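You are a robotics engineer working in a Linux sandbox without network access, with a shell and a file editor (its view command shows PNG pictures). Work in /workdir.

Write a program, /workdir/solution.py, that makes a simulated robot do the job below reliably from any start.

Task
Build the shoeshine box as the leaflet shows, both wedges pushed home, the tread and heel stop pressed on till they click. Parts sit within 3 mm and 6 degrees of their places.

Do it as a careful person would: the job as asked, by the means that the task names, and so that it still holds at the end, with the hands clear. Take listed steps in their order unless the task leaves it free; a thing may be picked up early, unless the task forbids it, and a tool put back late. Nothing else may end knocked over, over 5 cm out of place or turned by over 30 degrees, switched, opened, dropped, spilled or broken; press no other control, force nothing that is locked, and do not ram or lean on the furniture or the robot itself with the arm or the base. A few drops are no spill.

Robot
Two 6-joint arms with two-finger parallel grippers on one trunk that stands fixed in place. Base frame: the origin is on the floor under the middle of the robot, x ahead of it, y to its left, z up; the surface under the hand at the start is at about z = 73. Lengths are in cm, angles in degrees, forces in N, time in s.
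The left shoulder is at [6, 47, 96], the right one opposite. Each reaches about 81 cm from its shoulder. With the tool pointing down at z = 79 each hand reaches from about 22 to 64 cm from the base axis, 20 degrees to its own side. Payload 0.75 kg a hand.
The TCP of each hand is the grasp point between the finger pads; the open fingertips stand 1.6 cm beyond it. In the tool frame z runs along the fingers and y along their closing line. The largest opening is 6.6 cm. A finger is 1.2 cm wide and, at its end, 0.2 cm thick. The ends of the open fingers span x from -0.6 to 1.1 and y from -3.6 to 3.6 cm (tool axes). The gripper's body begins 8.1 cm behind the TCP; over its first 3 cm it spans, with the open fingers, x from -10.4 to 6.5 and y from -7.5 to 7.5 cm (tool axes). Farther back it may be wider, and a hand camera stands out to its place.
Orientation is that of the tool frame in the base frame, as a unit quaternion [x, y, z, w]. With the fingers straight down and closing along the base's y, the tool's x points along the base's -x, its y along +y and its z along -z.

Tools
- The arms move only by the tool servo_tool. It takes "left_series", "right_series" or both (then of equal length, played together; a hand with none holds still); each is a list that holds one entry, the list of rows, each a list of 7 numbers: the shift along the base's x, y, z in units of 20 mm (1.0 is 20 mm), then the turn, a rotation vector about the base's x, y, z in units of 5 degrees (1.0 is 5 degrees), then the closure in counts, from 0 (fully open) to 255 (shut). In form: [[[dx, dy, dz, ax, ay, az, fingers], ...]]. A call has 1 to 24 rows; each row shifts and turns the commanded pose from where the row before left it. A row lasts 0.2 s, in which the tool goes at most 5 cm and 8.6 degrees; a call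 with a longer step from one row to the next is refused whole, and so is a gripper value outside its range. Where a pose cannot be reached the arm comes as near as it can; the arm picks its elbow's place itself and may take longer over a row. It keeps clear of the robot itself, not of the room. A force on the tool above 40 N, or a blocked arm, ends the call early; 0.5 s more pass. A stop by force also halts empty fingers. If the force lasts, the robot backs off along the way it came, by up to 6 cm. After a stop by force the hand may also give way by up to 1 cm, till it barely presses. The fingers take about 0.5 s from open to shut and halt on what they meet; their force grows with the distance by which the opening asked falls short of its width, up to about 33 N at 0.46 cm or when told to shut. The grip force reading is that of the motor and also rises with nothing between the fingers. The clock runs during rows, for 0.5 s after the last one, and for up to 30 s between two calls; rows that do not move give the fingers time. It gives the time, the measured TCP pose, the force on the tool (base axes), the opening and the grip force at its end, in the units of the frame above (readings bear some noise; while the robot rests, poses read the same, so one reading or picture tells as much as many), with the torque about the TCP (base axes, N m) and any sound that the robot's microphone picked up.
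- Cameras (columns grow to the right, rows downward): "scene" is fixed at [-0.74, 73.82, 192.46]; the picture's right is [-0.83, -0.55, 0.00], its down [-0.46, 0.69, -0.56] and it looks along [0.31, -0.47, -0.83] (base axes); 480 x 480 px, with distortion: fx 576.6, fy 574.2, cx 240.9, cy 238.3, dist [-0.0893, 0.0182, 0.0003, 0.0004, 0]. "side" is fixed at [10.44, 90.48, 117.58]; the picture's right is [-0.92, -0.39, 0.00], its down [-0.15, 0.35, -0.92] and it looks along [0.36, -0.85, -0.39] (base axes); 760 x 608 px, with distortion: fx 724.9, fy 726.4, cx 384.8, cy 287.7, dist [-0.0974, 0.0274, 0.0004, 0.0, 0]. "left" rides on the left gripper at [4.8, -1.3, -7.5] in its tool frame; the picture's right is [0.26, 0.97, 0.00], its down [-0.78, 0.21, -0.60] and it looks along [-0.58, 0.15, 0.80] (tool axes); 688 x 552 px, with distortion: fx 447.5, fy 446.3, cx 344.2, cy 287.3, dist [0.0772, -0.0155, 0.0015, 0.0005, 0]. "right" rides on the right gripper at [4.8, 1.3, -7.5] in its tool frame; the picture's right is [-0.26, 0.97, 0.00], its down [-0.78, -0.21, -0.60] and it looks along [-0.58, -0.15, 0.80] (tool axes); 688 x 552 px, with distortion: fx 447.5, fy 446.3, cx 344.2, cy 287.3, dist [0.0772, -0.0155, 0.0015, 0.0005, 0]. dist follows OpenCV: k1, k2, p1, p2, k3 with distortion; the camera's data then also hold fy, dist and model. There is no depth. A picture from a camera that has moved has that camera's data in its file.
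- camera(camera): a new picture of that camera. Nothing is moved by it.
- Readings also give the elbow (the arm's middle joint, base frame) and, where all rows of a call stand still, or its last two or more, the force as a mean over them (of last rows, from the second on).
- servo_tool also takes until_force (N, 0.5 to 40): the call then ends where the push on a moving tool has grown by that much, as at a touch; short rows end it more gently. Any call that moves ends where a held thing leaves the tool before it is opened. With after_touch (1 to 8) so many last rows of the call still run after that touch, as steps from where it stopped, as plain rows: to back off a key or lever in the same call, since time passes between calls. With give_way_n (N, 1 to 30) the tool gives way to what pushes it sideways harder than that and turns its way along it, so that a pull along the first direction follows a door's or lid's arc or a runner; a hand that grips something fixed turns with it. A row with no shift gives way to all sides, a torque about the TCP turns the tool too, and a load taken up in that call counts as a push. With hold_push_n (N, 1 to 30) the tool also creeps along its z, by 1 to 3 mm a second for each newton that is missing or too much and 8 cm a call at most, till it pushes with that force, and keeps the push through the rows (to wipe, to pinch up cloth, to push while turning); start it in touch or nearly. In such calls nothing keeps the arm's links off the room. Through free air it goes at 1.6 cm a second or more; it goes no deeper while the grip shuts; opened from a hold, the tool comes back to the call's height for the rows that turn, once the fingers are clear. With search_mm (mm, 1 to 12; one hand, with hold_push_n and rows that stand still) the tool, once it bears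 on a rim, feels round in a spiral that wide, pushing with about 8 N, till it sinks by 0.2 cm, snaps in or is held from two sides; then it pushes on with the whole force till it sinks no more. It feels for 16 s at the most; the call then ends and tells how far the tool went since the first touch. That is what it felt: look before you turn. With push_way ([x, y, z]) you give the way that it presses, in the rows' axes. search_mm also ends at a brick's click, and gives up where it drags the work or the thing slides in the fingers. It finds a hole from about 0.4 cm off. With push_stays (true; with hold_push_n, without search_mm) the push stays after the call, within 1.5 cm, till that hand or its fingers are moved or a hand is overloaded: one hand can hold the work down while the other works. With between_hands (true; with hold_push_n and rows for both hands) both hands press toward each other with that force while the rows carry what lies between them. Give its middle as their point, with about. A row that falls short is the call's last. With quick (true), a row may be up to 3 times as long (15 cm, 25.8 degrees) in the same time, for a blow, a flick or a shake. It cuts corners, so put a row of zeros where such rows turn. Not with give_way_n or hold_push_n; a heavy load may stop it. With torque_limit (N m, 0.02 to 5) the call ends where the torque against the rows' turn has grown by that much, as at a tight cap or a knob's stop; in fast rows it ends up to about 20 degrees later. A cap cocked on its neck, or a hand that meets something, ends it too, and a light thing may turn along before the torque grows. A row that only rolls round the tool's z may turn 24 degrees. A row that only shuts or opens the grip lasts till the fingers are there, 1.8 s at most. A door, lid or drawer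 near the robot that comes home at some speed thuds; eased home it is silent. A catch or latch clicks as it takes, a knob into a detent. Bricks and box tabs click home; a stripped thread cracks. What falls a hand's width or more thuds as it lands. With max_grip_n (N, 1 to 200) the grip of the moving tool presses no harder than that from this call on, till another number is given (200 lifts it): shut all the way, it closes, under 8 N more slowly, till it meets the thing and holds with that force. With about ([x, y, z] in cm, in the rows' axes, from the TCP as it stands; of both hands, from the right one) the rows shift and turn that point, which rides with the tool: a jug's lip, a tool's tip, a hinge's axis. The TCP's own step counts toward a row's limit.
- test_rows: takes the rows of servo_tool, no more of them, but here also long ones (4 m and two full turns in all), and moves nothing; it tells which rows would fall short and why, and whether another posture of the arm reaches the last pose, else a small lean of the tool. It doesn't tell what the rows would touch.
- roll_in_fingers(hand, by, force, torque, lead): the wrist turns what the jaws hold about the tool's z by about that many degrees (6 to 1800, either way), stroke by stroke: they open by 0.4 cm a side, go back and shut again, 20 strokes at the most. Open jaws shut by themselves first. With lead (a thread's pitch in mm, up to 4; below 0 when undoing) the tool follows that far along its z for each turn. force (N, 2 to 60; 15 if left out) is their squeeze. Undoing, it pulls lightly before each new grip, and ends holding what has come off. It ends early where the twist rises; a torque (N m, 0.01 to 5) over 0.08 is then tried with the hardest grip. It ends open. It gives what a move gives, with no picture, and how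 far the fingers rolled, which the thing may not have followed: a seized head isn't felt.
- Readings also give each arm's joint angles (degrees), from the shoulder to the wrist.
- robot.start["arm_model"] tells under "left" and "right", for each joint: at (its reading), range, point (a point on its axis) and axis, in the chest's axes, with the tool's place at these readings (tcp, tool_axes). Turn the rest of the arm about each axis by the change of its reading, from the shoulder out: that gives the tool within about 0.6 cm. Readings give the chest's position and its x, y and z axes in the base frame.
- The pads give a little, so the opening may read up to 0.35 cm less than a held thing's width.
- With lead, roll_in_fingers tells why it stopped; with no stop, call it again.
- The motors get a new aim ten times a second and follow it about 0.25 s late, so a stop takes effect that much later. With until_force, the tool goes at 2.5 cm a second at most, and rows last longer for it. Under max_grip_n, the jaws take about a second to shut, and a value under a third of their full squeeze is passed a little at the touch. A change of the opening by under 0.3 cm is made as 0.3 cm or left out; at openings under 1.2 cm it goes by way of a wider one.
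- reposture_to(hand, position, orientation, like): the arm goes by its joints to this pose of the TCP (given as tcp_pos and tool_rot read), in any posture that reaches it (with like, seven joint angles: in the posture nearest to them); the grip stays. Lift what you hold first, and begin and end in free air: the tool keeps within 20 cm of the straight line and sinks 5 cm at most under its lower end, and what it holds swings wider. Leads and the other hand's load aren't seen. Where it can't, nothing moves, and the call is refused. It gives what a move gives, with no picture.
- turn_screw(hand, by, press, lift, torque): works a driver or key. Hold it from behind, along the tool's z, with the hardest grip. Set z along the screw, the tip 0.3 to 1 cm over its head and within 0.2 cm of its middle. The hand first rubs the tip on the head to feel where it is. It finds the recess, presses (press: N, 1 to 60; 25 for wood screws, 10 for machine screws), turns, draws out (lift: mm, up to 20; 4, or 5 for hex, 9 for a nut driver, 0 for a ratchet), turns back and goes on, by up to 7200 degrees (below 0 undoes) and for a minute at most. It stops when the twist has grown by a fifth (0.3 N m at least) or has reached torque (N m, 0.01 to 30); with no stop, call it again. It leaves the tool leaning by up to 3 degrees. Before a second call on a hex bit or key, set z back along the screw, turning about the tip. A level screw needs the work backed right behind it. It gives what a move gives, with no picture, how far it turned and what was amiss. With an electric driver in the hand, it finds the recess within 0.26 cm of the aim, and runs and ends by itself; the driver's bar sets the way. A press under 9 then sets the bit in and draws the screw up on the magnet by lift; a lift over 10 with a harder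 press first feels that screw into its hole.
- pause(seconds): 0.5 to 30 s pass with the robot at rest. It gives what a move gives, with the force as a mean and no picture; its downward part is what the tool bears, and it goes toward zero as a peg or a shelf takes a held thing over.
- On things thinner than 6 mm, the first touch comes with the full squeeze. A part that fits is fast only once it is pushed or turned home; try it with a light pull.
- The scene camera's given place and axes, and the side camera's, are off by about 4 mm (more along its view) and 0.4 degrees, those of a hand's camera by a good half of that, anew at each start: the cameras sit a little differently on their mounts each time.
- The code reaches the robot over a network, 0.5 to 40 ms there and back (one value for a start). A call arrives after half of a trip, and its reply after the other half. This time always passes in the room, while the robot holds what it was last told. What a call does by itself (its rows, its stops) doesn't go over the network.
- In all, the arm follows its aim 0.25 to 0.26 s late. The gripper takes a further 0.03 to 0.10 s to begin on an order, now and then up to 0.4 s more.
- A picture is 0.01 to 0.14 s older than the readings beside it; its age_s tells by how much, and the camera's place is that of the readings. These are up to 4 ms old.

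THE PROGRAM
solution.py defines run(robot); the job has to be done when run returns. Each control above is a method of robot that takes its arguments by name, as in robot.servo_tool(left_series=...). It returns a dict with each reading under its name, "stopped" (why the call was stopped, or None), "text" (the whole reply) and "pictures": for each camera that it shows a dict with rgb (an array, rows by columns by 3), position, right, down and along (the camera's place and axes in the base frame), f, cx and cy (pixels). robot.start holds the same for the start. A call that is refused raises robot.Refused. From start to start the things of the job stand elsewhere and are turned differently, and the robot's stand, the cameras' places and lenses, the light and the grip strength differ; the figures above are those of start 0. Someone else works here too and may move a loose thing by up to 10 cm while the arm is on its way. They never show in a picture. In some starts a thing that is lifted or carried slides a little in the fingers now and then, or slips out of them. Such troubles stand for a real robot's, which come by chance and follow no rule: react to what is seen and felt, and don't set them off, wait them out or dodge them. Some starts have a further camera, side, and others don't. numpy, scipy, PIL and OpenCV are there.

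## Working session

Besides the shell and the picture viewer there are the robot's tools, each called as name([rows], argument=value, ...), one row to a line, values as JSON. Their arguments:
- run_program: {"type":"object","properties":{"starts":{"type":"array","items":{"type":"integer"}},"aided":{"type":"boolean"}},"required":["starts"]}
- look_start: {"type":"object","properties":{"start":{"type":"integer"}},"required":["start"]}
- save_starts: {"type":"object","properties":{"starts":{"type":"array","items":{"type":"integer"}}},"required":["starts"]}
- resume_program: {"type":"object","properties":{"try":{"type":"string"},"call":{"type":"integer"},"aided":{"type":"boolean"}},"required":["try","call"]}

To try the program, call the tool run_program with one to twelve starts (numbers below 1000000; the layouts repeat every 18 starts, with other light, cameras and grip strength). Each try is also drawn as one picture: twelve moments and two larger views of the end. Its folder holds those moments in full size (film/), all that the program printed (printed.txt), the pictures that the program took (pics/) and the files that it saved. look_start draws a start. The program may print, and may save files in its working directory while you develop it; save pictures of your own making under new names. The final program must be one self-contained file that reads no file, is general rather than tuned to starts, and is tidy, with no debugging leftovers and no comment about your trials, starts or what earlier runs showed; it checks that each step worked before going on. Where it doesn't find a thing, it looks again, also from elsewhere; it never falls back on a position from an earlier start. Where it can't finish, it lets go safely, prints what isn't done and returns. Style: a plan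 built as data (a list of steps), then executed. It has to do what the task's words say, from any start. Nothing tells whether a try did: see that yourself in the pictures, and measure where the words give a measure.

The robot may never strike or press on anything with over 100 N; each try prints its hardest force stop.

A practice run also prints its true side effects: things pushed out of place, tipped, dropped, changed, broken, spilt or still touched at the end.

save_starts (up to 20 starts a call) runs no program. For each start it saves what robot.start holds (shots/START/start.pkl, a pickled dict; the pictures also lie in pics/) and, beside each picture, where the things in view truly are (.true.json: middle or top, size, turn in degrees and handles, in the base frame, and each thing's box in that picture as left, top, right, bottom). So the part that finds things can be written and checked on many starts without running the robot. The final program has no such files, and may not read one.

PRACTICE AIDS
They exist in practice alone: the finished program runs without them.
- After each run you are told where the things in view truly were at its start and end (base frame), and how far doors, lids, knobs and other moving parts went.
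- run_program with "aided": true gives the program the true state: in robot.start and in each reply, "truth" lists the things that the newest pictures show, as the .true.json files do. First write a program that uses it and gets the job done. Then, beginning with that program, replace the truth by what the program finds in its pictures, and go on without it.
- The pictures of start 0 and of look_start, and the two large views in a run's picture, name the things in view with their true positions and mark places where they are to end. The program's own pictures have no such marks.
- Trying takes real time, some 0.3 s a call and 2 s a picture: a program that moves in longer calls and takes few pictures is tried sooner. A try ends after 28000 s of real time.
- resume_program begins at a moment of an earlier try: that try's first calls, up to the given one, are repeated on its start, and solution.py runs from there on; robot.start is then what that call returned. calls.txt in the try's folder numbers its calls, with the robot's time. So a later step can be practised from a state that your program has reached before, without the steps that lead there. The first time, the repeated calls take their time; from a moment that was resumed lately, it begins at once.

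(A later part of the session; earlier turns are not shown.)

```bash
cd /workdir; ls runs/026_start66 runs/026_start66/film | head -50; cat dev/lab.py; cat src/10_parts.py
```

```text
runs/026_start66:
calls.txt
ck0.pkl
ck127.pkl
ck135.pkl
ck186.pkl
ck194.pkl
ck246.pkl
ck252.pkl
ck56.pkl
ck65.pkl
ck75.pkl
film
film.png
log.pkl
out.txt
pics
printed.txt
solution.py

runs/026_start66/film:
00_0s.png
01_28s.png
02_53s.png
03_87s.png
04_108s.png
05_187s.png
06_221s.png
07_284s.png
08_364s.png
09_454s.png
10_551s.png
11_669s.png
import os; os.environ['OMP_NUM_THREADS']=os.environ['OPENBLAS_NUM_THREADS']='1'
import glob, pickle, time, sys
_src=''.join(open(f).read() for f in sorted(glob.glob('/workdir/src/*.py')))
open('/tmp/_all.py','w').write(_src); exec(compile(_src,'/tmp/_all.py','exec'))
np.set_printoptions(precision=2,suppress=True,linewidth=170); cv2.setNumThreads(1)
def readlog(path):
    out=[]
    with open(path,'rb') as f:
        while True:
            try: out.append(pickle.load(f))
            except (EOFError,pickle.UnpicklingError): return out
def srun(s): return f"{'007' if s<9 else '008'}_start{s}"
def readq(r,h):
    q=Linkage(h).solve(frame(Rotation.from_quat(r[h+'_tool_rot']).as_matrix(),r[h+'_tcp_pos']))
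    return np.array(r[h+'_joint angles'])[[0,1,3,4,5,6]] if np.isnan(q).any() else q
ZERO={h:Linkage(h) for h in SIDES}
def load(run,cal=ZERO):
    L=readlog(f'/workdir/runs/{run}/log.pkl'); V=[]; last=L[0][2]; truth={}
    for n,kw,r in L:
        if 'left_tcp_pos' in r: last=r
        for t in r.get('truth',[]): truth.setdefault((t['name'],tuple(np.round(np.array(t['centre'])/1.0))),t)
        for c,p in r['pictures'].items():
            if c in SIDES and n!='start':
                p=dict(p,rgb=cv2.imdecode(p['rgb'],1)[...,::-1].copy()); V.append(View(c,p,{h:(readq(last,h),last[h+'_opening']) for h in SIDES},cal))
    return V,list(truth.values())
NAMES={'box floor':FLOOR,'red side board':SIDE,'divider':DIVIDER,'end board':END,'bridge board':BRIDGE,'red wedge':WEDGE,'pillar':PILLAR,'footrest':FOOTREST,'brass heel stop':HEEL,'rubber tread':TREAD,'board stand':RACK,'fittings board':TRAY}
def true_things(truth):
    out=[]
    for t in truth:
        k=NAMES.get(t['name'])
        if k is None: continue
        R=turn(Z,t['yaw'])@(turn(X,t['tilt']) if k is HEEL else np.eye(3)); p=np.array(t['centre'])-R@k.middle
        if k in(RACK,TRAY): p=np.r_[t['centre'][:2],73]
        th=Thing(k,frame(R,p)); th.truth=t; out.append(th)
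    return out
def overlay(v,things,scale=1,others=None,gamma=1):
    im=cv2.resize((255*(v.rgb[...,::-1]/255)**gamma).astype(np.uint8),None,fx=scale,fy=scale,interpolation=cv2.INTER_CUBIC)
    for t in things:
        P=outline(v,t,others or things,2000)[0]
        for u in v.project(P)[0]: cv2.circle(im,tuple(int(round(a)) for a in (u+.5)*scale-.5),0 if scale<2 else 1,(0,255,0) if t.kind.colour!='grey' else (255,0,255),-1)
    return im
def sheet(ims,cols,scale=1,path='/tmp/a.png'):
    H=max(i.shape[0] for i in ims); W=max(i.shape[1] for i in ims)
    ims=[cv2.copyMakeBorder(i,0,H-i.shape[0],0,W-i.shape[1],0) for i in ims]
    if scale!=1: ims=[cv2.resize(i,None,fx=scale,fy=scale,interpolation=cv2.INTER_AREA if scale<1 else cv2.INTER_CUBIC) for i in ims]
    while len(ims)%cols: ims.append(ims[0]*0)
    cv2.imwrite(path,np.vstack([np.hstack(ims[k:k+cols]) for k in range(0,len(ims),cols)]))
exec(open('/workdir/dev/logw.py').read()); exec(open('/workdir/dev/hooks.py').read())
def runviews(run,cal,first=0):
    """call number -> View"""
    L=readlog(f'/workdir/runs/{run}/log.pkl'); V={}; last=L[0][2]
    for i,(n,kw,r) in enumerate(L):
        if 'left_tcp_pos' in r: last=r
        for c,p in r['pictures'].items():
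            if c in SIDES and n!='start':
                p=dict(p,rgb=cv2.imdecode(p['rgb'],1)[...,::-1].copy()); V[i+first]=View(c,p,{h:(readq(last,h),last[h+'_opening']) for h in SIDES},cal)
    return V
def fingers(v,im,scale=1):
    for h,a in v.arms.items():
        for s in (1,-1):
            P=carry(a.tool,(finger_points(np.linspace(1.6,-3.9,12))+Y*a.opening/2)*(1,s,1)); u,ok=v.project(P)
            for p in u[ok]: cv2.circle(im,tuple(int(round(b)) for b in (p+.5)*scale-.5),1,(0,255,255),-1)
    return im
def crop(v,im,point,r,scale=1):
    u=((v.project(np.array([point]))[0][0]+.5)*scale).astype(int); r=int(r*scale); im=cv2.copyMakeBorder(im,2*r+900,2*r+900,2*r+900,2*r+900,0); u+=2*r+900
    return im[u[1]-r:u[1]+r,u[0]-r:u[0]+r]
def survey_of(s,which=1):
    c0,c1,pairs,poses=pickle.load(open(f'/tmp/cal{s}.pkl','rb')); cal=linkages((c0,c1)[which]); V,truth=load(srun(s),cal); T=true_things(truth)
    for t,(k,p) in zip(T,poses): t.pose=p
    return V,T,cal,pairs
def aims_of(L):
    """call number -> {side: commanded pose}, where it is known"""
    aim={h:None for h in SIDES}; out={}
    for i,(n,kw,r) in enumerate(L):
        if n=='reposture_to': aim[kw['hand']]=frame(Rotation.from_quat(kw['orientation']).as_matrix(),kw['position'])
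        if n=='servo_tool':
            for h in SIDES:
                if h+'_series' in kw and aim[h] is not None:
                    for row in kw[h+'_series'][0]: aim[h]=nudged(aim[h],np.array(row[:6])*ROW_UNITS)
                    if r['stopped'] or any('out of reach' in k for k in r): aim[h]=None
            out[i]=dict(aim)
    return out
def ck(run,call):
    ns=sorted(int(os.path.basename(f)[2:-4]) for f in glob.glob(f'/workdir/runs/{run}/ck*.pkl')); n=max(k for k in ns if k<=call)
    return restore(f'/workdir/runs/{run}/ck{n}.pkl')[0]
_LOGS={}
def logof(run):
    if run not in _LOGS: _LOGS[run]=readlog(f'/workdir/runs/{run}/log.pkl')
    return _LOGS[run]
def views(run,cal,a,b,first=0):
    L=logof(run); V={}; last=L[0][2]
    for i,(n,kw,r) in enumerate(L):
        if 'left_tcp_pos' in r: last=r
        if a<=i+first<=b and n=='camera':
            for c,p in r['pictures'].items():
                p=dict(p,rgb=cv2.imdecode(p['rgb'],1)[...,::-1].copy()); V[i+first]=View(c,p,{h:(readq(last,h),last[h+'_opening']) for h in SIDES},cal)
    return V
def track(run,name,a,b,first=0,side=None,tol=0.25):
    old=[]
    for i,(n,kw,r) in enumerate(logof(run)):
        if a<=i+first<=b and n=='camera':
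            for t in r.get('truth',[]):
                key=np.r_[t['centre'],t['yaw']/8,t['tilt']/8]
                if name in t['name'] and not any(np.abs(key-o).max()<tol for o in old[-8:]):
                    old.append(key); print(i+first,t['name'],t['centre'],t['yaw'],t['tilt'])
def label(im,s):
    im=im.copy(); cv2.putText(im,str(s),(5,28),0,1.0,(0,0,255),2); return im
def rectify(v,pose,xs,zs,y,s=60,g=0.75):
    x=np.arange(*xs,1/s); z=np.arange(zs[1],zs[0],-1/s)
    G=np.stack(np.broadcast_arrays(x[None],y,z[:,None]),-1)
    im=sample(v.rgb,v.project(carry(pose,G.reshape(-1,3)))[0].reshape(len(z),len(x),2))[...,::-1]
    return (255*(im/255)**g).astype(np.uint8).copy()


# ---------------------------------------------------------------- the kit

UPRIGHT = frame(turn(X, 90))
GRAIN, HALO = 0.1, 4.0


class Prism:
    """Outlines (the first with the solid inside, the others holes) drawn out along z, with an optional round edge."""

    def __init__(self, loops, low, high, pose=frame(), radius=0.0, spacing=0.35, sharp=(True, True)):
        loops = [np.asarray(loop, float) for loop in loops]
        turning = [cv2.contourArea(loop.astype(np.float32), True) > 0 for loop in loops]
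        self.loops = [loop if (k == 0) == turning[k] else loop[::-1] for k, loop in enumerate(loops)]
        self.low, self.high, self.pose, self.radius, self.spacing, self.sharp = low, high, pose, radius, spacing, sharp
        self.starts = np.vstack(self.loops)
        self.ends = np.vstack([np.roll(loop, -1, 0) for loop in self.loops])
        self.box = np.array([np.r_[loops[0].min(0), low], np.r_[loops[0].max(0), high]])
        self.corner = self.box[0, :2] - HALO
        solid = np.zeros(((np.ptp(self.box, axis=0)[1::-1] + 2 * HALO) / GRAIN).astype(int), np.uint8)
        cv2.fillPoly(solid, [np.round((loop - self.corner) / GRAIN * 16).astype(np.int32) for loop in loops], 1, shift=4)
        outside, inside = (cv2.distanceTransform(m, cv2.DIST_L2, 5) for m in (1 - solid, solid))
        self.field = (outside - np.maximum(inside - 1, 0)) * GRAIN

    def edges(self):
        """Rows of point, direction, the two faces' normals, length, radius, and whether the edge is sharp."""
        rows = []

        def add(start, end, first, second, sharp):
            length = np.linalg.norm(end - start)
            count = max(1, round(length / self.spacing))
            rows.extend(np.r_[start + (end - start) * (k + 0.5) / count, unit(end - start), first, second,
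                              length / count, self.radius, sharp and not self.radius] for k in range(count))

        for loop in self.loops:
            steps = np.roll(loop, -1, 0) - loop
            normals = unit(np.c_[steps[:, 1], -steps[:, 0], np.zeros(len(loop))])
            for point, step, normal, before in zip(loop, steps, normals, np.roll(normals, 1, 0)):
                add(np.r_[point, self.high], np.r_[point + step, self.high], normal, Z, self.sharp[1])
                add(np.r_[point, self.low], np.r_[point + step, self.low], normal, -Z, self.sharp[0])
                add(np.r_[point, self.low], np.r_[point, self.high], normal, before, normal @ before < 0.8)
        rows = np.array(rows)
        rows[:, :12] = (rows[:, :12].reshape(-1, 3) @ self.pose[:3, :3].T).reshape(-1, 12)
        rows[:, :3] += self.pose[:3, 3]
        return rows

    def distance(self, points):
        """Signed distance of points given in the frame of the part."""
        p = carry(inverse(self.pose), points)
        cell = np.round((p[:, :2] - self.corner) / GRAIN).astype(int)
        kept = np.clip(cell, 0, np.array(self.field.shape[::-1]) - 1)
        flat = self.field[kept[:, 1], kept[:, 0]] + np.abs(cell - kept).max(1) * GRAIN
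        tall = np.maximum(self.low - p[:, 2], p[:, 2] - self.high)
        outside = np.hypot(np.maximum(flat, 0), np.maximum(tall, 0))
        return outside + np.minimum(np.maximum(flat, tall), 0) - self.radius

    def hides(self, eye, points):
        """Which of the points the prism hides from the eye, all in the frame of the part."""
        back = inverse(self.pose)
        eye = carry(back, eye)
        rays = carry(back, points) - eye + 1e-9
        walls = np.sort((self.box[None] - eye) / rays[:, None], 1)
        enter, leave = np.maximum(walls[:, 0].max(1), 0), np.minimum(walls[:, 1].min(1), 1)
        hidden = enter < leave
        ray = rays[hidden, :2]
        a, b = self.starts - eye[:2], self.ends - eye[:2]
        side_a, side_b = (ray[:, :1] * c[:, 1] - ray[:, 1:] * c[:, 0] for c in (a, b))
        crossing = (side_a > 0) != (side_b > 0)
        where = (a[:, 0] * b[:, 1] - a[:, 1] * b[:, 0]) / np.where(crossing, side_b - side_a, 1)
        before = (crossing & (where < enter[hidden, None] + 1e-9)).sum(1)
        within = (crossing & (where < leave[hidden, None])).sum(1) - before
        hidden[hidden] = (before % 2 == 1) | (within > 0)
        return hidden


def oblong(length, width, x=0.0, y=0.0):
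    return np.array([(1, -1), (1, 1), (-1, 1), (-1, -1)]) * (length / 2, width / 2) + (x, y)


def disc(diameter, x=0.0, y=0.0, sides=16):
    a = np.arange(sides) * 2 * np.pi / sides
    return np.c_[np.cos(a), np.sin(a)] * diameter / (1 + np.cos(np.pi / sides)) + (x, y)


def mirrored(half, axis=0):
    half = np.array(half, float)
    return np.vstack([half, half[::-1] * ((-1, 1), (1, -1))[axis]])


def notch(x, width, mouth, depth, lead=0.15):
    """A notch in an outline that runs toward +x along its lower edge, or toward -x along its upper edge."""
    s = np.sign(depth)
    w, c = s * width / 2, s * lead
    return [(x - w - c, mouth), (x - w, mouth + c), (x - w, mouth + depth),
            (x + w, mouth + depth), (x + w, mouth + c), (x + w + c, mouth)]


def board(half, thickness, holes=()):
    return [Prism([mirrored(half), *holes], -thickness / 2, thickness / 2, UPRIGHT)]


def peg(diameter, low, high, x=0.0):
    return Prism([disc(diameter - 0.2, x)], low + 0.1, high - 0.1, radius=0.1, spacing=0.15)


class Kind:
    """A sort of thing: its shape as it sits in the box, its colour, the rolls about its x with which it
    can lie, and the turns that leave it the same: about its z, and over about its x."""

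    def __init__(self, name, prisms, colour=None, rolls=(0,), turns=(0, 180), over=(0,), count=1):
        self.name, self.prisms, self.colour, self.rolls, self.count = name, prisms, colour, rolls, count
        self.edges = np.vstack([prism.edges() for prism in prisms])
        points = self.edges[:, :3] + unit(self.edges[:, 6:9] + self.edges[:, 9:12]) * self.edges[:, 13:14]
        self.skin = points[np.unique(np.round(points / 0.6), axis=0, return_index=True)[1]]
        self.hull = points[ConvexHull(points).vertices]
        self.middle, self.half = (points.min(0) + points.max(0)) / 2, np.ptp(points, axis=0) / 2
        self.reach = np.linalg.norm(points - self.middle, axis=1).max()
        centre = frame(place=self.middle)
        self.twins = np.array([centre @ frame(turn(X, b) @ turn(Z, a)) @ inverse(centre) for b in over for a in turns])

    def distance(self, points):
        return np.min([prism.distance(points) for prism in self.prisms], 0)

    def resting(self, rotation, height=TABLE):
        """The pose with this turn in which it lies at a height, its middle over the origin."""
        place = -rotation @ self.middle
        return frame(rotation, (place[0], place[1], height - (self.hull @ rotation[2]).min()))


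SOLE = [(-9.2, 0.95), (-8.9, 1.55), (-8.5, 2.0), (-8, 2.3), (-7, 2.53), (-6, 2.6), (-5, 2.6), (-4, 2.53), (-3, 2.35),
        (-2, 2.1), (-1, 2.0), (0, 2.05), (1, 2.2), (2, 2.45), (3, 2.7), (4, 2.85), (5, 2.9), (6, 2.8), (7, 2.5),
        (8, 1.95), (9.2, 0.9)]
TREAD_END = [(1.9, -2.2), (2.5, -2.04), (2.94, -1.6), (3.1, -1.0), (3.1, 1.0), (2.94, 1.6), (2.5, 2.04), (1.9, 2.2)]

FLOOR = Kind("floor", [Prism([oblong(28, 16), oblong(1.32, 7.15, 11.5), oblong(1.32, 7.15, -11.5)], 0, 1.7)], "brown")
END = Kind("end board", board(
    [(3.35, -1.2), (3.5, -1.05), (3.5, 0), (8, 0), (8, 7), *notch(6.2, 1.0, 7, -3.55), (4.75, 7),
     (2.75, 13.5), (1.5, 13.5), (1.5, 17.4), (1.2, 17.7)], 1.2, [oblong(1.1, 1.36, 0, 15.53)]), "tan", (0, 90), count=2)
SIDE = Kind("side board", board(
    [*notch(11.5, 1.32, 0, 3.5), (14, 0), (14, 7), *notch(3.8, 1.0, 7, -3.5)], 0.9), "red", (0, 90, 180), count=2)
DIVIDER = Kind("divider", board([*notch(6.2, 1.0, 0, 3.5), (8, 0), (8, 7)], 0.9), "tan", (0, 90, 180), count=2)
BRIDGE = Kind("bridge", [Prism(
    [mirrored([(15.7, -2.75), (16.5, -1.95), (16.5, 1.95), (15.7, 2.75)]), oblong(1.4, 3.15, 11.5),
     oblong(1.4, 3.15, -11.5), disc(1.32, 5), disc(1.32, -5)], 0, 1.4)], "brown", (0, 90), over=(0, 180))
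WEDGE = Kind("wedge", [Prism(
    [[(-2.8, 0), (2.8, 0), (2.8, 0.6), (2.65, 0.77), (-2.8, 1.55)]], -0.5, 0.5, UPRIGHT, spacing=0.15)],
    "red", (0, 90, -90, 180), (0,), count=2)
PILLAR = Kind("pillar", [
    peg(1.2, -1.1, 4.5), Prism([disc(2.48, sides=24)], 0.8, 2.6, spacing=0.2, sharp=(False, False)),
    Prism([disc(3.0, sides=32)], 0, 0.5, sharp=(True, False)), Prism([disc(3.0, sides=32)], 2.9, 3.4, sharp=(False, True))],
    "tan", (0, 90), range(0, 360, 15), (0, 180), 2)
FOOTREST = Kind("footrest", [Prism(
    [mirrored(SOLE, 1), disc(1.27, 5), disc(1.27, -5), disc(0.55, 2.8), disc(0.55, 7.2),
     disc(0.55, -7.6, 1.3), disc(0.55, -7.6, -1.3)], 0, 1.2)], "grey", turns=(0,), over=(0, 180))
TREAD = Kind("tread", [Prism([mirrored(TREAD_END)], 0, 0.7, spacing=0.2),
                       peg(0.5, -0.8, 0.2, 2.2), peg(0.5, -0.8, 0.2, -2.2)], "black", (0, 180))
HEEL = Kind("heel stop", [Prism([oblong(3.6, 1.0)], 0.2, 1.2, radius=0.2, spacing=0.15),
                          peg(0.5, -0.8, 0.2, 1.3), peg(0.5, -0.8, 0.2, -1.3)], "brass", (90, 180, 0))
SLOTS = list(zip((SIDE, SIDE, DIVIDER, DIVIDER, END, END), np.arange(-2.5, 3) * 5.4))
CHEEKS = [(y + side * (kind.half[1] + 0.45) + dy, z) for kind, y in SLOTS for side in (-1, 1)
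          for dy, z in ((-0.4, 0.8), (-0.4, 3.2), (0.4, 3.2), (0.4, 0.8))]
RACK = Kind("rack", [Prism([oblong(16, 31)], 0, 0.8),
                     Prism([[(-15, 0.4), *CHEEKS, (15, 0.4)]], -3, 3, frame(np.c_[Y, Z, X]))])
TRAY = Kind("fittings board", [Prism([oblong(20, 17), disc(1.32, -6, 5.5), disc(1.32, 2, 5.5)], 0, 1.4),
                               Prism([oblong(2.7, 2.7, -4.5, -4)], 1.4, 2.4), Prism([oblong(1.9, 1.6, 5.5, -4)], 1.4, 2.4)],
            "grey", turns=(0,))
PLATFORM = Kind("platform", [Prism([oblong(14, 120, 11.2)], 78.3, 83.3, spacing=20)])


@dataclass(eq=False)
class Thing:
    kind: Kind
    pose: np.ndarray
    seat: np.ndarray = None
    home: bool = False

    @property
    def middle(self):
        return carry(self.pose, self.kind.middle)

    def distance(self, points):
        return self.kind.distance(carry(inverse(self.pose), points))

    @property
    def skin(self):
        return carry(self.pose, self.kind.skin)


def stocked_rack():
    """The rack with the six boards that stand in it at first."""
    return [Thing(kind, at(0, y, 0.8) @ kind.resting(np.eye(3))) for kind, y in SLOTS] + [Thing(RACK, at(z=TABLE))]
```

View /workdir/runs/026_start66/film/04_108s.png

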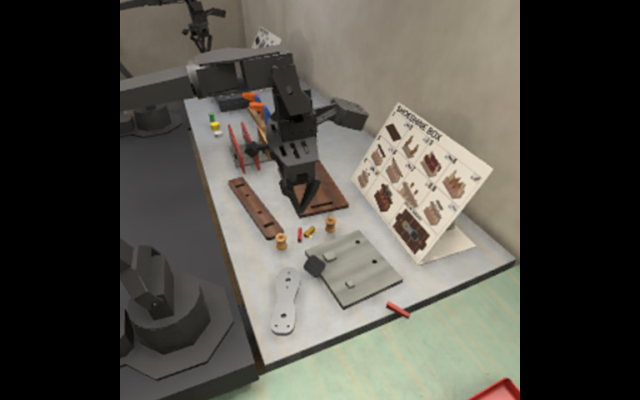

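```bash
cd /workdir; cat > /tmp/t.py <<'E'
exec(open('dev/lab.py').read())
shop=ck('026_start66',75)
for t in shop.scene.things: print(t.kind.name,t.middle,round(heading(t.pose),1))
for t in logof('026_start66')[0][2]['truth']: print(t['name'],t['centre'],t['yaw'])
print(shop.scene.surroundings.edge)
for part in shop.loose(END):
    print('take',taking_cost(shop,part,[]),taking_cost(shop,part,shop.scene.but(part)))
    for seat in SEATS[END]:
        pose,shifts=approach(END,target(shop,END,seat))
        for arm in shop.arms:
            a=transfer_costs(shop,arm,END,part.pose,[LIFT*Z],shop.scene.things)[0]
            b=transfer_costs(shop,arm,END,pose,shifts,shop.scene.but(part))[0]
            print(arm.side,a.min(),b.min(),(a+b).min())
E
python /tmp/t.py
```

```text
side board [33.22 26.71 77.3 ] -92.6
side board [38.63 26.46 77.3 ] -92.6
divider [44.05 26.21 77.29] -92.6
divider [49.45 25.97 77.3 ] -92.7
end board [54.84 25.72 83.23] -92.7
end board [60.26 25.46 83.26] -92.6
rack [46.74 26.07 74.6 ] -92.7
floor [50.97 -4.46 73.85] 84.9
bridge [30.74 -6.19 73.7 ] 97.6
fittings board [ 47.1  -40.71  74.21] -86.4
footrest [ 28.37 -43.24  73.6 ] 64.3
tread [ 12.6  -11.93  75.42] 179.5
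pillar [ 47.79 -26.49  75.82] -117.2
pillar [ 32.96 -27.19  75.83] 71.9
wedge [ 39.29 -24.32  73.83] 67.1
wedge [ 50.37 -56.78  73.76] -57.7
heel stop [ 42.47 -24.93  73.76] -151.0
box floor [51.0, -3.9, 73.8] 85.0
red side board [33.1, 27.1, 77.3] -92.0
red side board [38.5, 26.9, 77.3] -92.0
divider [43.9, 26.7, 77.3] -92.0
divider [49.3, 26.5, 77.3] -92.0
end board [54.7, 26.3, 83.2] -92.0
end board [60.1, 26.0, 83.2] -92.0
bridge board [30.9, -5.8, 73.7] -82.0
red wedge [39.5, -23.8, 73.8] -113.0
pillar [48.0, -25.9, 75.8] 114.0
red wedge [50.8, -56.1, 73.8] 123.0
pillar [33.2, -26.7, 75.8] -10.0
footrest [28.8, -42.8, 73.6] 65.0
brass heel stop [42.5, -24.5, 73.7] -67.0
rubber tread [38.4, -37.3, 74.7] 103.0
board stand [46.6, 26.6, 74.6] -92.0
58.699999999999996
take 0.004823062400665627 0.004823062400665627
left 0.004823062400665627 inf inf
right inf 0.01950015063192288 inf
left 0.004823062400665627 0.34773392347655885 0.671502409218404
right inf 2.292171022995557 inf
take 0.31705077450405356 0.31705077450405356
left 0.31705077450405356 inf inf
right inf 0.01950015063192288 inf
left 0.31705077450405356 0.34773392347655885 1.5446993580157975
right inf 2.292171022995557 inf
```

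```bash
cd /workdir; cat src/25_finding.py
```

```text
# ---------------------------------------------------------------- finding things anywhere on the table

CELL, MAP_CORNER, MAP_SIZE = 0.3, np.array([14.0, -70.0, TABLE - 0.15]), (230, 470, 90)
HUES = {"red": (-12, 17, 0.25, 9), "brown": (15, 43, 0.09, 0.55), "tan": (42, 67, 0.22, 0.85), "brass": (66, 95, 0.3, 9),
        "gaudy": (-190, 190, 0.45, 9)}
SHADES = {"black": (-2.2, -0.55), "bare": (-0.55, 9)}


def cells_of(points):
    return np.round((points[..., :2] - MAP_CORNER[:2]) / CELL).astype(np.int32)


def band(value, low, high, soft):
    return np.clip(np.minimum(value - low, high - value) / soft + 0.5, 0, 1)


def whites(views):
    """The colour that the grey table has in each camera."""
    grid = np.array(list(itertools.product(range(26, 58, 2), range(-38, 50, 2), [TABLE])))
    seen = {side: np.vstack([sample(view.rgb, view.project(grid)[0])[view.shows(grid)] + 1.0
                             for view in views if view.side == side]) for side in SIDES}
    return {side: np.median(rgb / rgb[:, 1:2], 0) for side, rgb in seen.items()}


def coloured(view, colour, white):
    """How surely each pixel has a colour; for grey, the logarithm of its brightness."""
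    rgb = np.log(cv2.GaussianBlur(view.rgb.astype(np.float32), (0, 0), 1) / white.astype(np.float32) + 5)
    warm, yellow = rgb[..., 0] - rgb[..., 1], rgb[..., 1] - rgb[..., 2]
    hue, saturation, light = np.degrees(np.arctan2(yellow, warm)), np.hypot(warm, yellow), rgb[..., 1]
    if colour == "grey":
        return light
    if colour in SHADES:
        return band(saturation, -1, 0.15, 0.05) * band(light - np.percentile(light[::4, ::4], 70), *SHADES[colour], 0.15)
    low, high, pale, deep = HUES[colour]
    sure = band(hue, low, high, 6) * band(saturation, pale, deep, pale / 2.5)
    return cv2.morphologyEx(sure, cv2.MORPH_CLOSE, np.ones((17, 17))) if colour == "brass" else sure


class Atlas:
    """What many views say of one colour, laid over each other at each height above the table."""

    def __init__(self, views, colour, white, known=()):
        self.views, self.layers, self.levels = views, [], {}
        for view in views:
            rows, columns = view.rgb.shape[:2]
            downward = -view.pose[2, :3] @ np.linalg.inv(view.matrix)
            steep = downward[0] * np.arange(columns) + downward[1] * np.arange(rows)[:, None] + downward[2]
            weight = view.open_pixels * np.clip(steep - 0.2, 0, 0.5).astype(np.float32)
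            for thing in known:
                if colour in (thing.kind.colour, "gaudy") and view.project(thing.skin)[1].any():
                    shade = cv2.convexHull(view.project(thing.skin)[0].astype(np.int32))
                    cv2.fillConvexPoly(weight, shade, 0)
                    cv2.polylines(weight, [shade], True, 0, 9)
            layer = np.dstack([coloured(view, colour, white[view.side]), weight]).astype(np.float32)
            self.layers.append(cv2.undistort(layer, view.matrix, view.dist))

    def from_above(self, height):
        """Each view's value and weight as they fall on a level plane."""
        plane = np.array([(CELL, 0, MAP_CORNER[0]), (0, CELL, MAP_CORNER[1]), (0, 0, height), (0, 0, 1)])
        for view, layer in zip(self.views, self.layers):
            warped = cv2.warpPerspective(layer, view.matrix @ inverse(view.pose)[:3] @ plane, MAP_SIZE[:2],
                                         flags=cv2.INTER_LINEAR | cv2.WARP_INVERSE_MAP)
            yield warped[..., 0], warped[..., 1]

    def level(self, k):
        if k not in self.levels:
            total, weights = np.zeros((2, MAP_SIZE[1], MAP_SIZE[0]), np.float32)
            for value, weight in self.from_above(MAP_CORNER[2] + k * CELL):
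                total, weights = total + value * weight, weights + weight
            self.levels[k] = total / (weights + 0.25)
        return self.levels[k]

    def at(self, points):
        cells = np.round((points - MAP_CORNER) / CELL).astype(int).clip(0, np.subtract(MAP_SIZE, 1))
        used = np.bincount(cells[..., 2].ravel()) > 0
        stack = np.stack([self.level(k) for k in np.flatnonzero(used)])
        return stack[(np.cumsum(used) - 1)[cells[..., 2]], cells[..., 1], cells[..., 0]]


def distinct(poses, scores, half, count):
    """The best of the poses in which a box with these half sizes lies in clearly different ways."""
    axes = poses[:, :3, :3]
    marks = np.c_[poses[:, :3, 3], ((axes * half) @ np.swapaxes(axes, 1, 2)).reshape(-1, 9)]
    scores, kept = scores.copy(), []
    while len(kept) < count and np.isfinite(scores.max()):
        kept.append(scores.argmax())
        scores[np.abs(marks - marks[kept[-1]]).max(1) < 1.5] = -np.inf
    return kept


def remoteness(points, origin):
    """How much less believable it is that a thing which was at the origin, if that is known, is now at the points."""
    return 0 if origin is None else 0.008 * np.maximum(np.linalg.norm((points - origin)[..., :2], axis=-1) - 15, 0)


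def hunt_by_colour(atlas, things, free, heights, origin):
    """Motions that bring the things, as one body, onto their colour, each with its score.

    The body turns about the vertical; a free one may also rise and tilt.
    """
    random = np.random.default_rng(0)
    skin = np.vstack([thing.skin for thing in things])
    low, high = skin.min(0), skin.max(0)
    points = random.uniform(low - (1.3, 1.3, 0), high + (1.3, 1.3, 0), (6000, 3))
    depth = np.min([thing.distance(points) for thing in things], 0)
    middle = (low + high) / 2 * (1, 1, 0) + np.median(points[depth < 0, 2]) * Z
    inside, around = (points[m][:50] - middle for m in (depth < -0.15, (depth > 0.7) & (depth < 1.3)))
    size = np.linalg.norm(inside, axis=1).max()

    def scores(poses):
        within, without = (atlas.at(carry(poses, points)).mean(-1) for points in (inside, around))
        return within - 0.8 * without - remoteness(poses[..., :3, 3], origin)

    tries = []
    for height in np.minimum(middle[2] + np.array(heights), TABLE + 25):
        level = atlas.level(round((height - MAP_CORNER[2]) / CELL))
        cells = np.argwhere(level > 0.6 * min(level.max(), 0.6))[:, ::-1]
        if len(cells):
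            turns = turn(Z, random.uniform(0, 360, 8000))
            places = MAP_CORNER[:2] + CELL * random.choice(cells, 8000) - (turns @ random.choice(inside, 8000)[..., None])[:, :2, 0]
            poses = frame(turns, np.c_[places, np.full(8000, height)])
            tries.append(poses[np.argsort(-scores(poses))[:2000]])
    if not tries:
        return []
    poses = np.vstack(tries)
    poses = poses[distinct(poses, scores(poses), (high - low) / 2, 16)]
    for step in np.geomspace(0.8, 0.1, 10):
        twists = random.normal(0, step, (len(poses), 60, 6)) * (1, 1, 0.5 * free, 0.7 * free / size, 0.7 * free / size, 1 / size)
        twists[:, 0] = 0
        turns = Rotation.from_rotvec(twists[..., 3:].reshape(-1, 3)).as_matrix().reshape(len(poses), -1, 3, 3)
        near = frame(turns @ poses[:, None, :3, :3], poses[:, None, :3, 3] + twists[..., :3])
        sunk = np.maximum(TABLE - carry(near, inside)[..., 2].min(-1), 0)
        poses = near[np.arange(len(poses)), (scores(near) - sunk - 0.1 * (1 - near[..., 2, 2])).argmax(1)]
    found = scores(poses)
    return [(poses[k] @ frame(place=-middle), found[k]) for k in distinct(poses, found, (high - low) / 2, 6)]


def hunt_by_outline(atlas, thing, known, height):
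    """Motions that bring the top outline of a flat grey thing onto edges that all views agree on."""
    prism = thing.kind.prisms[0]
    total, weights = np.zeros(MAP_SIZE[1::-1] + (2,), np.float32), 0.25
    for value, weight in atlas.from_above(TABLE + height + prism.high):
        dx, dy = (cv2.Sobel(value, cv2.CV_32F, *order) / 8 for order in ((1, 0), (0, 1)))
        weight = cv2.erode(weight, np.ones((3, 3)))
        total += np.dstack([dx * dx - dy * dy, 2 * dx * dy]) * (weight / (dx * dx + dy * dy + 0.03 ** 2))[..., None]
        weights = weights + weight
    total = cv2.GaussianBlur(total / weights[..., None], (0, 0), 0.8)
    for other in known:
        if other.skin[:, 2].max() > TABLE + height + 0.6:
            shade = cv2.convexHull(cells_of(other.skin))
            cv2.polylines(cv2.fillConvexPoly(total, shade, (0, 0)), [shade], True, (0, 0), 3)
    rows = prism.edges()
    rows = rows[(rows[:, 2] == prism.high) & (np.abs(rows[:, 5]) < 0.5)]
    half, poses, scores = int(thing.kind.reach / CELL) + 2, [], []
    padded = cv2.copyMakeBorder(total, half, half, half, half, cv2.BORDER_CONSTANT)
    for yaw in np.arange(0, 360, 3):
        cells = np.round(carry(at(yaw=yaw), rows[:, :3])[:, :2] / CELL).astype(int) + half
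        double = 2 * (np.arctan2(rows[:, 7], rows[:, 6]) + np.radians(yaw))
        pattern = np.zeros((2 * half + 1, 2 * half + 1, 2), np.float32)
        np.add.at(pattern, (cells[:, 1], cells[:, 0]), np.c_[np.cos(double), np.sin(double)] * rows[:, 12:13])
        match = cv2.matchTemplate(padded, pattern, cv2.TM_CCORR) / rows[:, 12].sum()
        _, best, _, cell = cv2.minMaxLoc(match)
        poses.append(at(*(MAP_CORNER[:2] + CELL * np.array(cell)), TABLE + height, yaw))
        scores.append(best)
    poses, scores = np.array(poses), np.array(scores)
    return [(poses[k] @ inverse(thing.pose), 2 * scores[k]) for k in distinct(poses, scores, thing.kind.half, 4)]


def nearest_views(views, things, others, count=8):
    """The views that show the things largest."""
    points = np.vstack([thing.skin[::len(thing.kind.skin) // 12 + 1] for thing in things])
    sizes = np.array([view.shows(points, others).mean() / np.linalg.norm(view.eye - points.mean(0)) for view in views])
    return [views[k] for k in np.argsort(-sizes)[:count] if sizes[k] > 0]


def in_plain_view(views, thing, things):
    points, others = thing.skin[::len(thing.kind.skin) // 30 + 1], [other for other in things if other is not thing]
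    return sum(view.shows(points, others).mean() > 0.5 for view in views) > 1


def footing(thing, others):
    """How far a thing floats over the table and the other things; below zero, how far it sinks into them."""
    skin = thing.skin
    return min([skin[:, 2].min() - TABLE] + [other.distance(skin).min() for other in others])


def tried(views, things, known, lift, tilt, free):
    """Fits a guess to the edges in the views, and says how believable it is then."""
    shaped = [thing for thing in things if thing.kind.colour]
    views, before = [copy.copy(view) for view in nearest_views(views, shaped, known)], shaped[0].pose
    if len(views) < 2:
        return 0.0
    swing = min(25 / shaped[0].kind.reach, 8)
    for scale in (1, 0.4):
        group = Group(shaped, lying(0.3, swing, lift, tilt * swing) * scale)
        fit(views, [group], known + things, 12, view_spread=0.7, most=70)
    for thing in things[len(shaped):]:
        thing.pose = shaped[0].pose @ inverse(before) @ thing.pose
    shown = np.mean([len(nearest_views(views, [thing], known)) > 1 for thing in shaped])
    if not free:
        return group.support * shown
    sunk = max([np.mean(other.distance(things[0].skin) < -0.15) for other in known], default=0)
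    return group.support * shown - 0.5 * max(abs(footing(things[0], known)) - 0.15, 0) - sunk


def tumbles(views, things, known):
    """The best few motions, tilts included, for bringing a body onto edges near it."""
    kind = things[0].kind
    lengths = np.hypot(np.roll(kind.half, 1), np.roll(kind.half, 2))
    wide = spread(things[0].pose, (0.8, 0.8, 0.8), np.minimum(55 / lengths, 25))
    return scan(nearest_views(views, things, known, 5), Group(things, wide), known + things, 2)


def guesses(views, body, motion, middle, known, free):
    """Poses worth a try for a body that was roughly found, each with how free it is to rise and to tilt."""
    level = at(*carry(motion, middle)[:2], yaw=heading(motion)) @ at(*-middle[:2])
    for flip in (frame(), at(*middle[:2], yaw=180) @ at(*-middle[:2])):
        yield level @ flip, 0.15, 0.05
        if free:
            lowest = max(carry(motion, middle)[2] - middle[2] - 2, 0)
            lift = next((z for z in np.arange(lowest, 30, 0.1) if abs(footing(
                Thing(body[0].kind, at(z=z) @ level @ flip @ body[0].pose), known)) < 0.06), 0)
            if lift > 0.4:
                yield at(z=lift) @ level @ flip, 0.15, 0.05
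            yield motion @ flip, 0.25, 1.0
    if free:
        for better in tumbles(views, moved(body, motion), known):
            yield better @ motion, 0.25, 1.0


def moved(things, motion):
    return [replace(thing, pose=motion @ thing.pose) for thing in things]


def racked(thing, known):
    return thing.pose[2, 2] > 0.98 and abs(thing.skin[:, 2].min() - TABLE - 0.8) < 0.4 and any(
        other.kind is RACK and other.distance(thing.skin).min() < 0.3 for other in known)


def near_hint(views, hint, known, free):
    """Looks for a body where it was last seen, and round about. Returns how believable the best try is, and that."""
    kind, best = hint[0].kind, moved(hint, frame())
    belief = tried(views, best, known, 0.1, 0.3 if free else 0.05, free)
    note("   hint", kind.name, belief, best[0].middle - hint[0].middle)
    others = []
    if belief < 0.62 and kind.reach > 4:
        wide = spread(hint[0].pose, (9, 0.2, 0.1), (3, 0.5, 1)) if racked(hint[0], known) else lying(3.2, 14)
        others += list(scan(nearest_views(views, hint, known, 5), Group(hint, wide), known + hint))
    if belief < 0.62 and free:
        others += list(tumbles(views, hint, known))
    for motion in others:
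        things = moved(hint, motion)
        belief, best = max((belief, best), (tried(views, things, known, 0.1, 0.3 if free else 0.05, free), things),
                           key=lambda pair: pair[0])
        note("   scan", kind.name, belief, best[0].middle - hint[0].middle)
    return belief, best


def anywhere(views, atlas, bodies, known, free, heights, origin):
    """Looks for any of the bodies all over the table. Returns how believable the best try is, and that."""
    kind, most, best, options = bodies[0][0].kind, 0.0, None, []
    middles = [np.mean([thing.middle for thing in body if thing.kind.colour == kind.colour], 0) for body in bodies]
    for rank, body in enumerate(bodies):
        alike = [thing for thing in body if thing.kind.colour == kind.colour]
        found = (sum((hunt_by_outline(atlas, body[0], known, height) for height in heights), [])
                 if kind.colour == "grey" else hunt_by_colour(atlas, alike, free, heights, origin))
        options += [(score, carry(motion, middles[rank]), rank, motion) for motion, score in found if score > 0.15]
    options.sort(key=lambda option: -option[0])
    for tries in range(6):
        if not options or most > (0.64 if tries > 2 or kind.reach > 5 else 0.78):
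            break
        top, place = options[0][:2]
        here = {option[2]: option[3] for option in options[::-1]
                if np.linalg.norm((option[1] - place)[:2]) < 1.5 and option[0] > 0.7 * top}
        options = [option for option in options if np.linalg.norm((option[1] - place)[:2]) >= 1.5]
        for rank in sorted(here):
            for motion, lift, tilt in guesses(views, bodies[rank], here[rank], middles[rank], known, free):
                things = moved(bodies[rank], motion)
                belief = tried(views, things, known, lift, tilt, free) - 0.03 * (rank > 0) - 0.03 * tilt
                belief -= remoteness(things[0].middle, origin)
                if belief > most:
                    most, best = belief, things
                if most > 0.85:
                    return most, best
    return most, best


def lying_ways(kind, rolls=None):
    return [[Thing(kind, kind.resting(turn(X, roll)))] for roll in rolls or kind.rolls]


def find(views, white, bodies, known, free=False, hint=None, wrong=()):
    """Finds one of the bodies (lists of things, the likeliest first) and returns it where it is, or None.

    A hint is the body where it was last seen. A free body may lie on others, or lean on them.
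    Things that were wrongly taken for it are passed over.
    """
    kind = bodies[0][0].kind
    doubtful, sure = (0.45, 0.8) if kind.reach < 4 else (0.52, 0.62)
    tries = [near_hint(views, hint, known, free)] if hint else []
    if hint and tries[0][0] > sure:
        return tries[0][1]
    atlas = Atlas(views, kind.colour, white, [*known, *wrong] if kind.colour != "grey" else ())
    tries, origin = [(belief + 0.07, things) for belief, things in tries], hint[0].middle if hint else None
    tries.append(anywhere(views, atlas, bodies, known, free, [0, 1.4] if free else [0], origin))
    if free and max(belief for belief, _ in tries) < doubtful + 0.15:
        tops = [thing.skin[:, 2].max() - TABLE for thing in known if np.min(remoteness(thing.skin, origin)) == 0]
        raised = np.unique(np.round(tops)) if kind.colour == "grey" else np.arange(3, max(tops, default=0) + 1, 1.5)
        leaning = lying_ways(kind, (30, 60, 120, 150)) if kind.reach > 5 and kind.colour != "grey" else []
        for ways, heights in ((leaning, [0]), (bodies, raised[(raised > 2) & (raised < 23)])):
            if len(ways) and len(heights) and max(belief for belief, _ in tries) < sure:
                belief, things = anywhere(views, atlas, ways, known, free, heights, origin)
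                tries.append((belief - 0.04, things))
    belief, best = max(tries, key=lambda pair: pair[0])
    note("   found", kind.name, np.array([t[0] for t in tries]), best and best[0].middle, best and best[0].pose[2, :3])
    return best if belief > doubtful else None


def table_plan(things, usable=None):
    """A function that tells how far points lie, seen from above, from the things and from what is not usable."""
    free = np.ones(MAP_SIZE[1::-1], np.uint8) if usable is None else usable.copy()
    for thing in things:
        cv2.fillConvexPoly(free, cv2.convexHull(cells_of(thing.skin)), 0)
    gaps = (cv2.distanceTransform(free, cv2.DIST_L2, 5) - cv2.distanceTransform(1 - free, cv2.DIST_L2, 5)) * CELL

    def gap(points):
        cells = cells_of(points).clip(0, np.subtract(MAP_SIZE[:2], 1))
        return gaps[cells[..., 1], cells[..., 0]]

    return gap


class Surroundings:
    """Which part of the table top is there for the work, and the room taken by whatever else stands about."""

    CORNER, SIZE = np.array([0, -90, TABLE]), (110, 180, 50)

    def __init__(self, views, pairs, things, white):
        kit = np.vstack([thing.skin for thing in things])
        bare, nearest = Atlas(views, "bare", white).level(0), cells_of(kit)[:, 0].min()
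        right, left = cells_of(np.array([(0, -25), (0, 30)]))[:, 1]
        edge = np.flatnonzero(np.r_[0, np.percentile(bare[right:left, :nearest], 65, axis=0)] < 0.5)[-1]
        end = np.flatnonzero(np.r_[0, np.percentile(bare[:right, edge + 8:edge + 80], 65, axis=1)] < 0.5)[-1]
        self.edge = MAP_CORNER[0] + edge * CELL
        rim = cv2.convexHull(cells_of(np.vstack([kit, kit * Y + self.edge * X])))
        self.top = cv2.fillConvexPoly(np.zeros(MAP_SIZE[1::-1], np.uint8), rim, 1)
        inside = table_plan([], self.top)
        self.top = cv2.dilate(self.top, np.ones((9, 9)))
        self.top[:end + 1] = self.top[:, :edge] = 0

        points, miss, sine = meetings(np.array([view.pose for view in views]), pairs)
        points = points[(np.abs(miss) < 0.003) & (sine > 0.12) & (points[:, 2] > TABLE + 1) & (points[:, 0] > 22)]
        points = points[cKDTree(points).query_ball_point(points, 0.5, return_length=True) > 2]
        points = points[(np.min([thing.distance(points) for thing in things], 0) > 1.5) & (inside(points) < 5)]
        gaudy = Atlas(views, "gaudy", white, things)
        spots = np.argwhere(np.dstack([gaudy.level(k) for k in range(0, 45, 3)]) > 0.6)
        spots = MAP_CORNER + CELL * spots[:, (1, 0, 2)] * (1, 1, 3)
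        apart_from = table_plan([thing for thing in things if thing.kind.reach < 4 or thing.kind is TRAY])
        points = np.vstack([points, spots[(inside(spots) < -1.5) & (apart_from(spots) > 9) & (spots[:, 0] > 22)]])
        grid = np.stack(np.meshgrid(*map(np.arange, self.SIZE[:2]), indexing="ij"), -1)
        height = np.minimum(0.9 * (-inside(grid + self.CORNER[:2]) - 7), 12)
        height[:19] = -1
        cells = np.round(points - self.CORNER).astype(int)
        cells = cells[((cells >= 0) & (cells < self.SIZE)).all(1)]
        np.maximum.at(height, (cells[:, 0], cells[:, 1]), cells[:, 2])
        self.field = (distance_transform_edt(np.arange(self.SIZE[2]) > height[..., None]) - 1.5).astype(np.float32)

    def distance(self, points):
        cells = np.round(points - self.CORNER).astype(int).clip(0, np.subtract(self.SIZE, 1))
        return self.field[cells[..., 0], cells[..., 1], cells[..., 2]]
```

```bash
cd /workdir; grep -c "" runs/02[1456]*/out.txt >/dev/null; for d in runs/02[01456]*; do awk -v d=$(basename $d) '/^ *[0-9]+ /{n=$1} /grasp (left|right)/{g=$0} /closed/{c=$0} /^(put|lay).*(left the tool|slipped)/{print d, n, substr($0,1,90); print "     ", substr(g,1,150); print "     ", c}' $d/out.txt; done; echo; grep -h "grasp .* bridge" runs/02[1456]*/out.txt | cut -c1-150 | awk '{print $3,$5,$7,$8,$9,$10,$11,$12,$13,$14}' | head -60
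```

```text
020_start26 110 lay the floor ready: the left arm stopped: stopped in row 4 (left hand): the held thing le
        75  grasp right bridge 1.19 5.5 [ 0.  0. -1.] [ 0.  0. -1.] [ 63.4   45.03  82.04   1.63  52.35 -21.08]
       110   closed 1.98 1.84 [ 0.13  0.05  0.19 -0.18 -0.25 -0.17]
021_start28 586 put in the bridge: the left arm stopped: stopped in row 14 (left hand): the held thing lef
       570  grasp left bridge 2.69 5.5 [ 0.02 -0.25 -0.97] [ 0.02 -0.26 -0.97] [ 44.13  41.96  57.06  14.37  69.14 138.12]
       583   closed 5.45 5.5 [-0.05 -0.15  0.2  -0.11 -0.13 -0.03]
024_start43 1096 put in the tread: the right arm stopped: stopped in row 18 (right hand): the held thing le
      1083  grasp right tread 4.88 4.4 [-0.01  0.61 -0.79] [ 0.03  0.61 -0.79] [ 48.3   42.12  53.01  25.77  59.46 131.82]
      1093   closed 3.41 4.4 [ 0.08 -0.02  0.01  0.03 -0.23 -0.38]
024_start44 116 lay the floor ready: the left arm stopped: stopped in row 6 (left hand): the held thing le
        77  grasp right bridge 1.0 5.5 [ 0.  0. -1.] [ 0.  0. -1.] [ 63.52  45.02  82.13   1.61  52.34 -21.22]
       116   closed 1.98 1.84 [ 0.01 -0.06  0.15  0.05 -0.22 -0.39]
026_start63 625 put in the bridge: the left arm stopped: stopped in row 5 (left hand): the held thing left
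       617  grasp left bridge 2.24 5.5 [ 0.    0.26 -0.97] [ 0.02 -0.26 -0.97] [ 45.9   37.57  65.13  11.1   65.23 134.91]
       625   closed 5.42 5.5 [-0.05 -0.09  0.05 -0.12  0.05  0.15]
026_start67 745 put in the bridge: the right arm stopped: stopped in row 6 (right hand): the held thing le
       732  grasp right bridge 8.8 5.5 [-0.01  0.5  -0.87] [-0.04  0.5  -0.87] [ 42.28  47.44  51.61  23.61  63.18 117.38]
       742   closed 5.45 5.5 [ 0.09  0.04  0.1  -0.13 -0.09  0.24]
026_start73 659 put in the bridge: the left arm stopped: stopped in row 6 (left hand): the held thing left
       647  grasp left bridge 1.53 5.5 [-0.   -0.26 -0.97] [ 0.02 -0.26 -0.97] [ 48.16  39.07  62.2   10.06  65.82 -37.59]
       659   closed 5.43 5.5 [ 0.01 -0.04 -0.04 -0.17 -0.19 -0.04]

left 1.15 [-0. 0.26 -0.97] [ 0.02 -0.26 -0.97] [
left 2.69 [ 0.02 -0.25 -0.97] [ 0.02 -0.26 -0.97]
right 4.36 [-0.15 0.48 -0.87] [-0.05 0.5 -0.87] [ 44.14
right 2.39 [-0.04 0.38 -0.92] [ 0.04 0.38 -0.92] [
right 1.75 [ 0. 0. -1.] [ 0. 0. -1.]
right 3.48 [ 0.01 -0.26 -0.97] [ 0.01 0.26 -0.97]
left 2.39 [ 0.03 -0.26 -0.97] [-0. -0.26 -0.97] [
left 4.14 [-0. 0.38 -0.92] [ 0.03 -0.38 -0.92] [
left 1.96 [ 0.01 -0.26 -0.97] [ 0.04 -0.26 -0.97]
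right 6.26 [ 0.02 0.26 -0.97] [ 0. 0.26 -0.97]
left 1.01 [ 0.01 -0.26 -0.97] [ 0.02 -0.26 -0.97]
left 2.17 [-0. -0.26 -0.97] [ 0.02 -0.26 -0.97] [
left 2.01 [-0.01 -0.26 -0.97] [-0. -0.26 -0.97] [ 63.96
left 1.83 [-0. -0.26 -0.97] [ 0.02 -0.26 -0.97] [
left 2.32 [-0.04 -0.38 -0.92] [ 0.01 -0.38 -0.92] [
right 1.05 [-0. 0.13 -0.99] [ 0.13 0. -0.99] [
right 0.72 [ 0.07 0. -1. ] [ 0. 0.
right 0.71 [ 0.06 0. -1. ] [ 0. 0.
right 0.74 [ 0.06 -0.01 -1. ] [ 0. 0.
right 0.71 [ 0.06 0. -1. ] [ 0. 0.
right 0.72 [ 0.06 0. -1. ] [ 0. 0.
right 0.71 [ 0.06 -0. -1. ] [ 0. 0.
right 0.74 [ 0.06 -0.01 -1. ] [ 0. 0.
right 0.76 [ 0.19 -0.01 -0.98] [ 0.13 -0. -0.99]
right 0.71 [ 0.05 0. -1. ] [ 0. 0.
right 0.73 [ 0.18 -0. -0.98] [ 0.13 -0. -0.99]
right 0.71 [ 0.05 0. -1. ] [ 0. 0.
right 0.75 [ 0.05 -0.01 -1. ] [ 0. 0.
right 0.74 [ 0.05 -0.01 -1. ] [ 0. 0.
right 0.71 [ 0.05 0. -1. ] [ 0. 0.
right 0.73 [ 0.05 0. -1. ] [ 0. 0.
right 1.5 [ 0.31 0.05 -0.95] [ 0.26 -0. -0.97]
right 1.8 [ 0.26 0. -0.97] [ 0.26 0. -0.97]
right 2.63 [-0.23 0.15 -0.96] [ 0.26 -0. -0.97] [
right 1.62 [-0.26 -0. -0.97] [ 0.26 -0. -0.97] [
right 1.86 [-0.26 0. -0.97] [ 0.26 -0. -0.97] [
right 1.5 [ 0.26 -0.01 -0.97] [ 0.26 -0. -0.97]
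right 1.64 [ 0.26 0. -0.97] [ 0.26 0. -0.97]
right 1.6 [ 0.02 0.16 -0.99] [ 0. 0. -1.]
right 2.62 [-0.24 0.15 -0.96] [ 0.26 -0. -0.97] [
right 1.77 [ 0.26 -0.01 -0.97] [ 0.26 -0. -0.97]
right 1.6 [-0.26 0. -0.97] [ 0.26 -0. -0.97] [
right 1.56 [ 0.03 0.15 -0.99] [ 0. 0. -1.]
right 1.55 [ 0.02 0.15 -0.99] [ 0. 0. -1.]
right 1.27 [ 0.26 -0. -0.97] [ 0.26 -0. -0.97]
right 2.15 [-0.26 0.01 -0.97] [ 0.26 -0. -0.97] [
right 1.46 [ 0.29 0.04 -0.96] [ 0.26 -0. -0.97]
right 1.51 [-0. 0. -1.] [ 0. 0. -1.] [
right 0.84 [ 0. 0. -1.] [ 0. 0. -1.]
right 0.92 [ 0. -0. -1.] [ 0. 0. -1.]
right 1.15 [ 0. -0.01 -1. ] [ 0. 0.
right 1.15 [ 0. 0.01 -1. ] [ 0. 0.
right 0.75 [-0. 0. -1.] [ 0. 0. -1.] [
right 0.93 [ 0. 0. -1.] [ 0. 0. -1.]
right 1.27 [ 0. -0.01 -1. ] [ 0. 0.
right 1.46 [ 0. -0.01 -1. ] [ 0. 0.
right 0.72 [ 0. -0. -1.] [ 0. 0. -1.]
right 1.06 [-0. -0. -1.] [ 0. 0. -1.] [
right 1.43 [ 0. 0.01 -1. ] [ 0. 0.
right 1.01 [ 0. -0. -1.] [ 0. 0. -1.]
```

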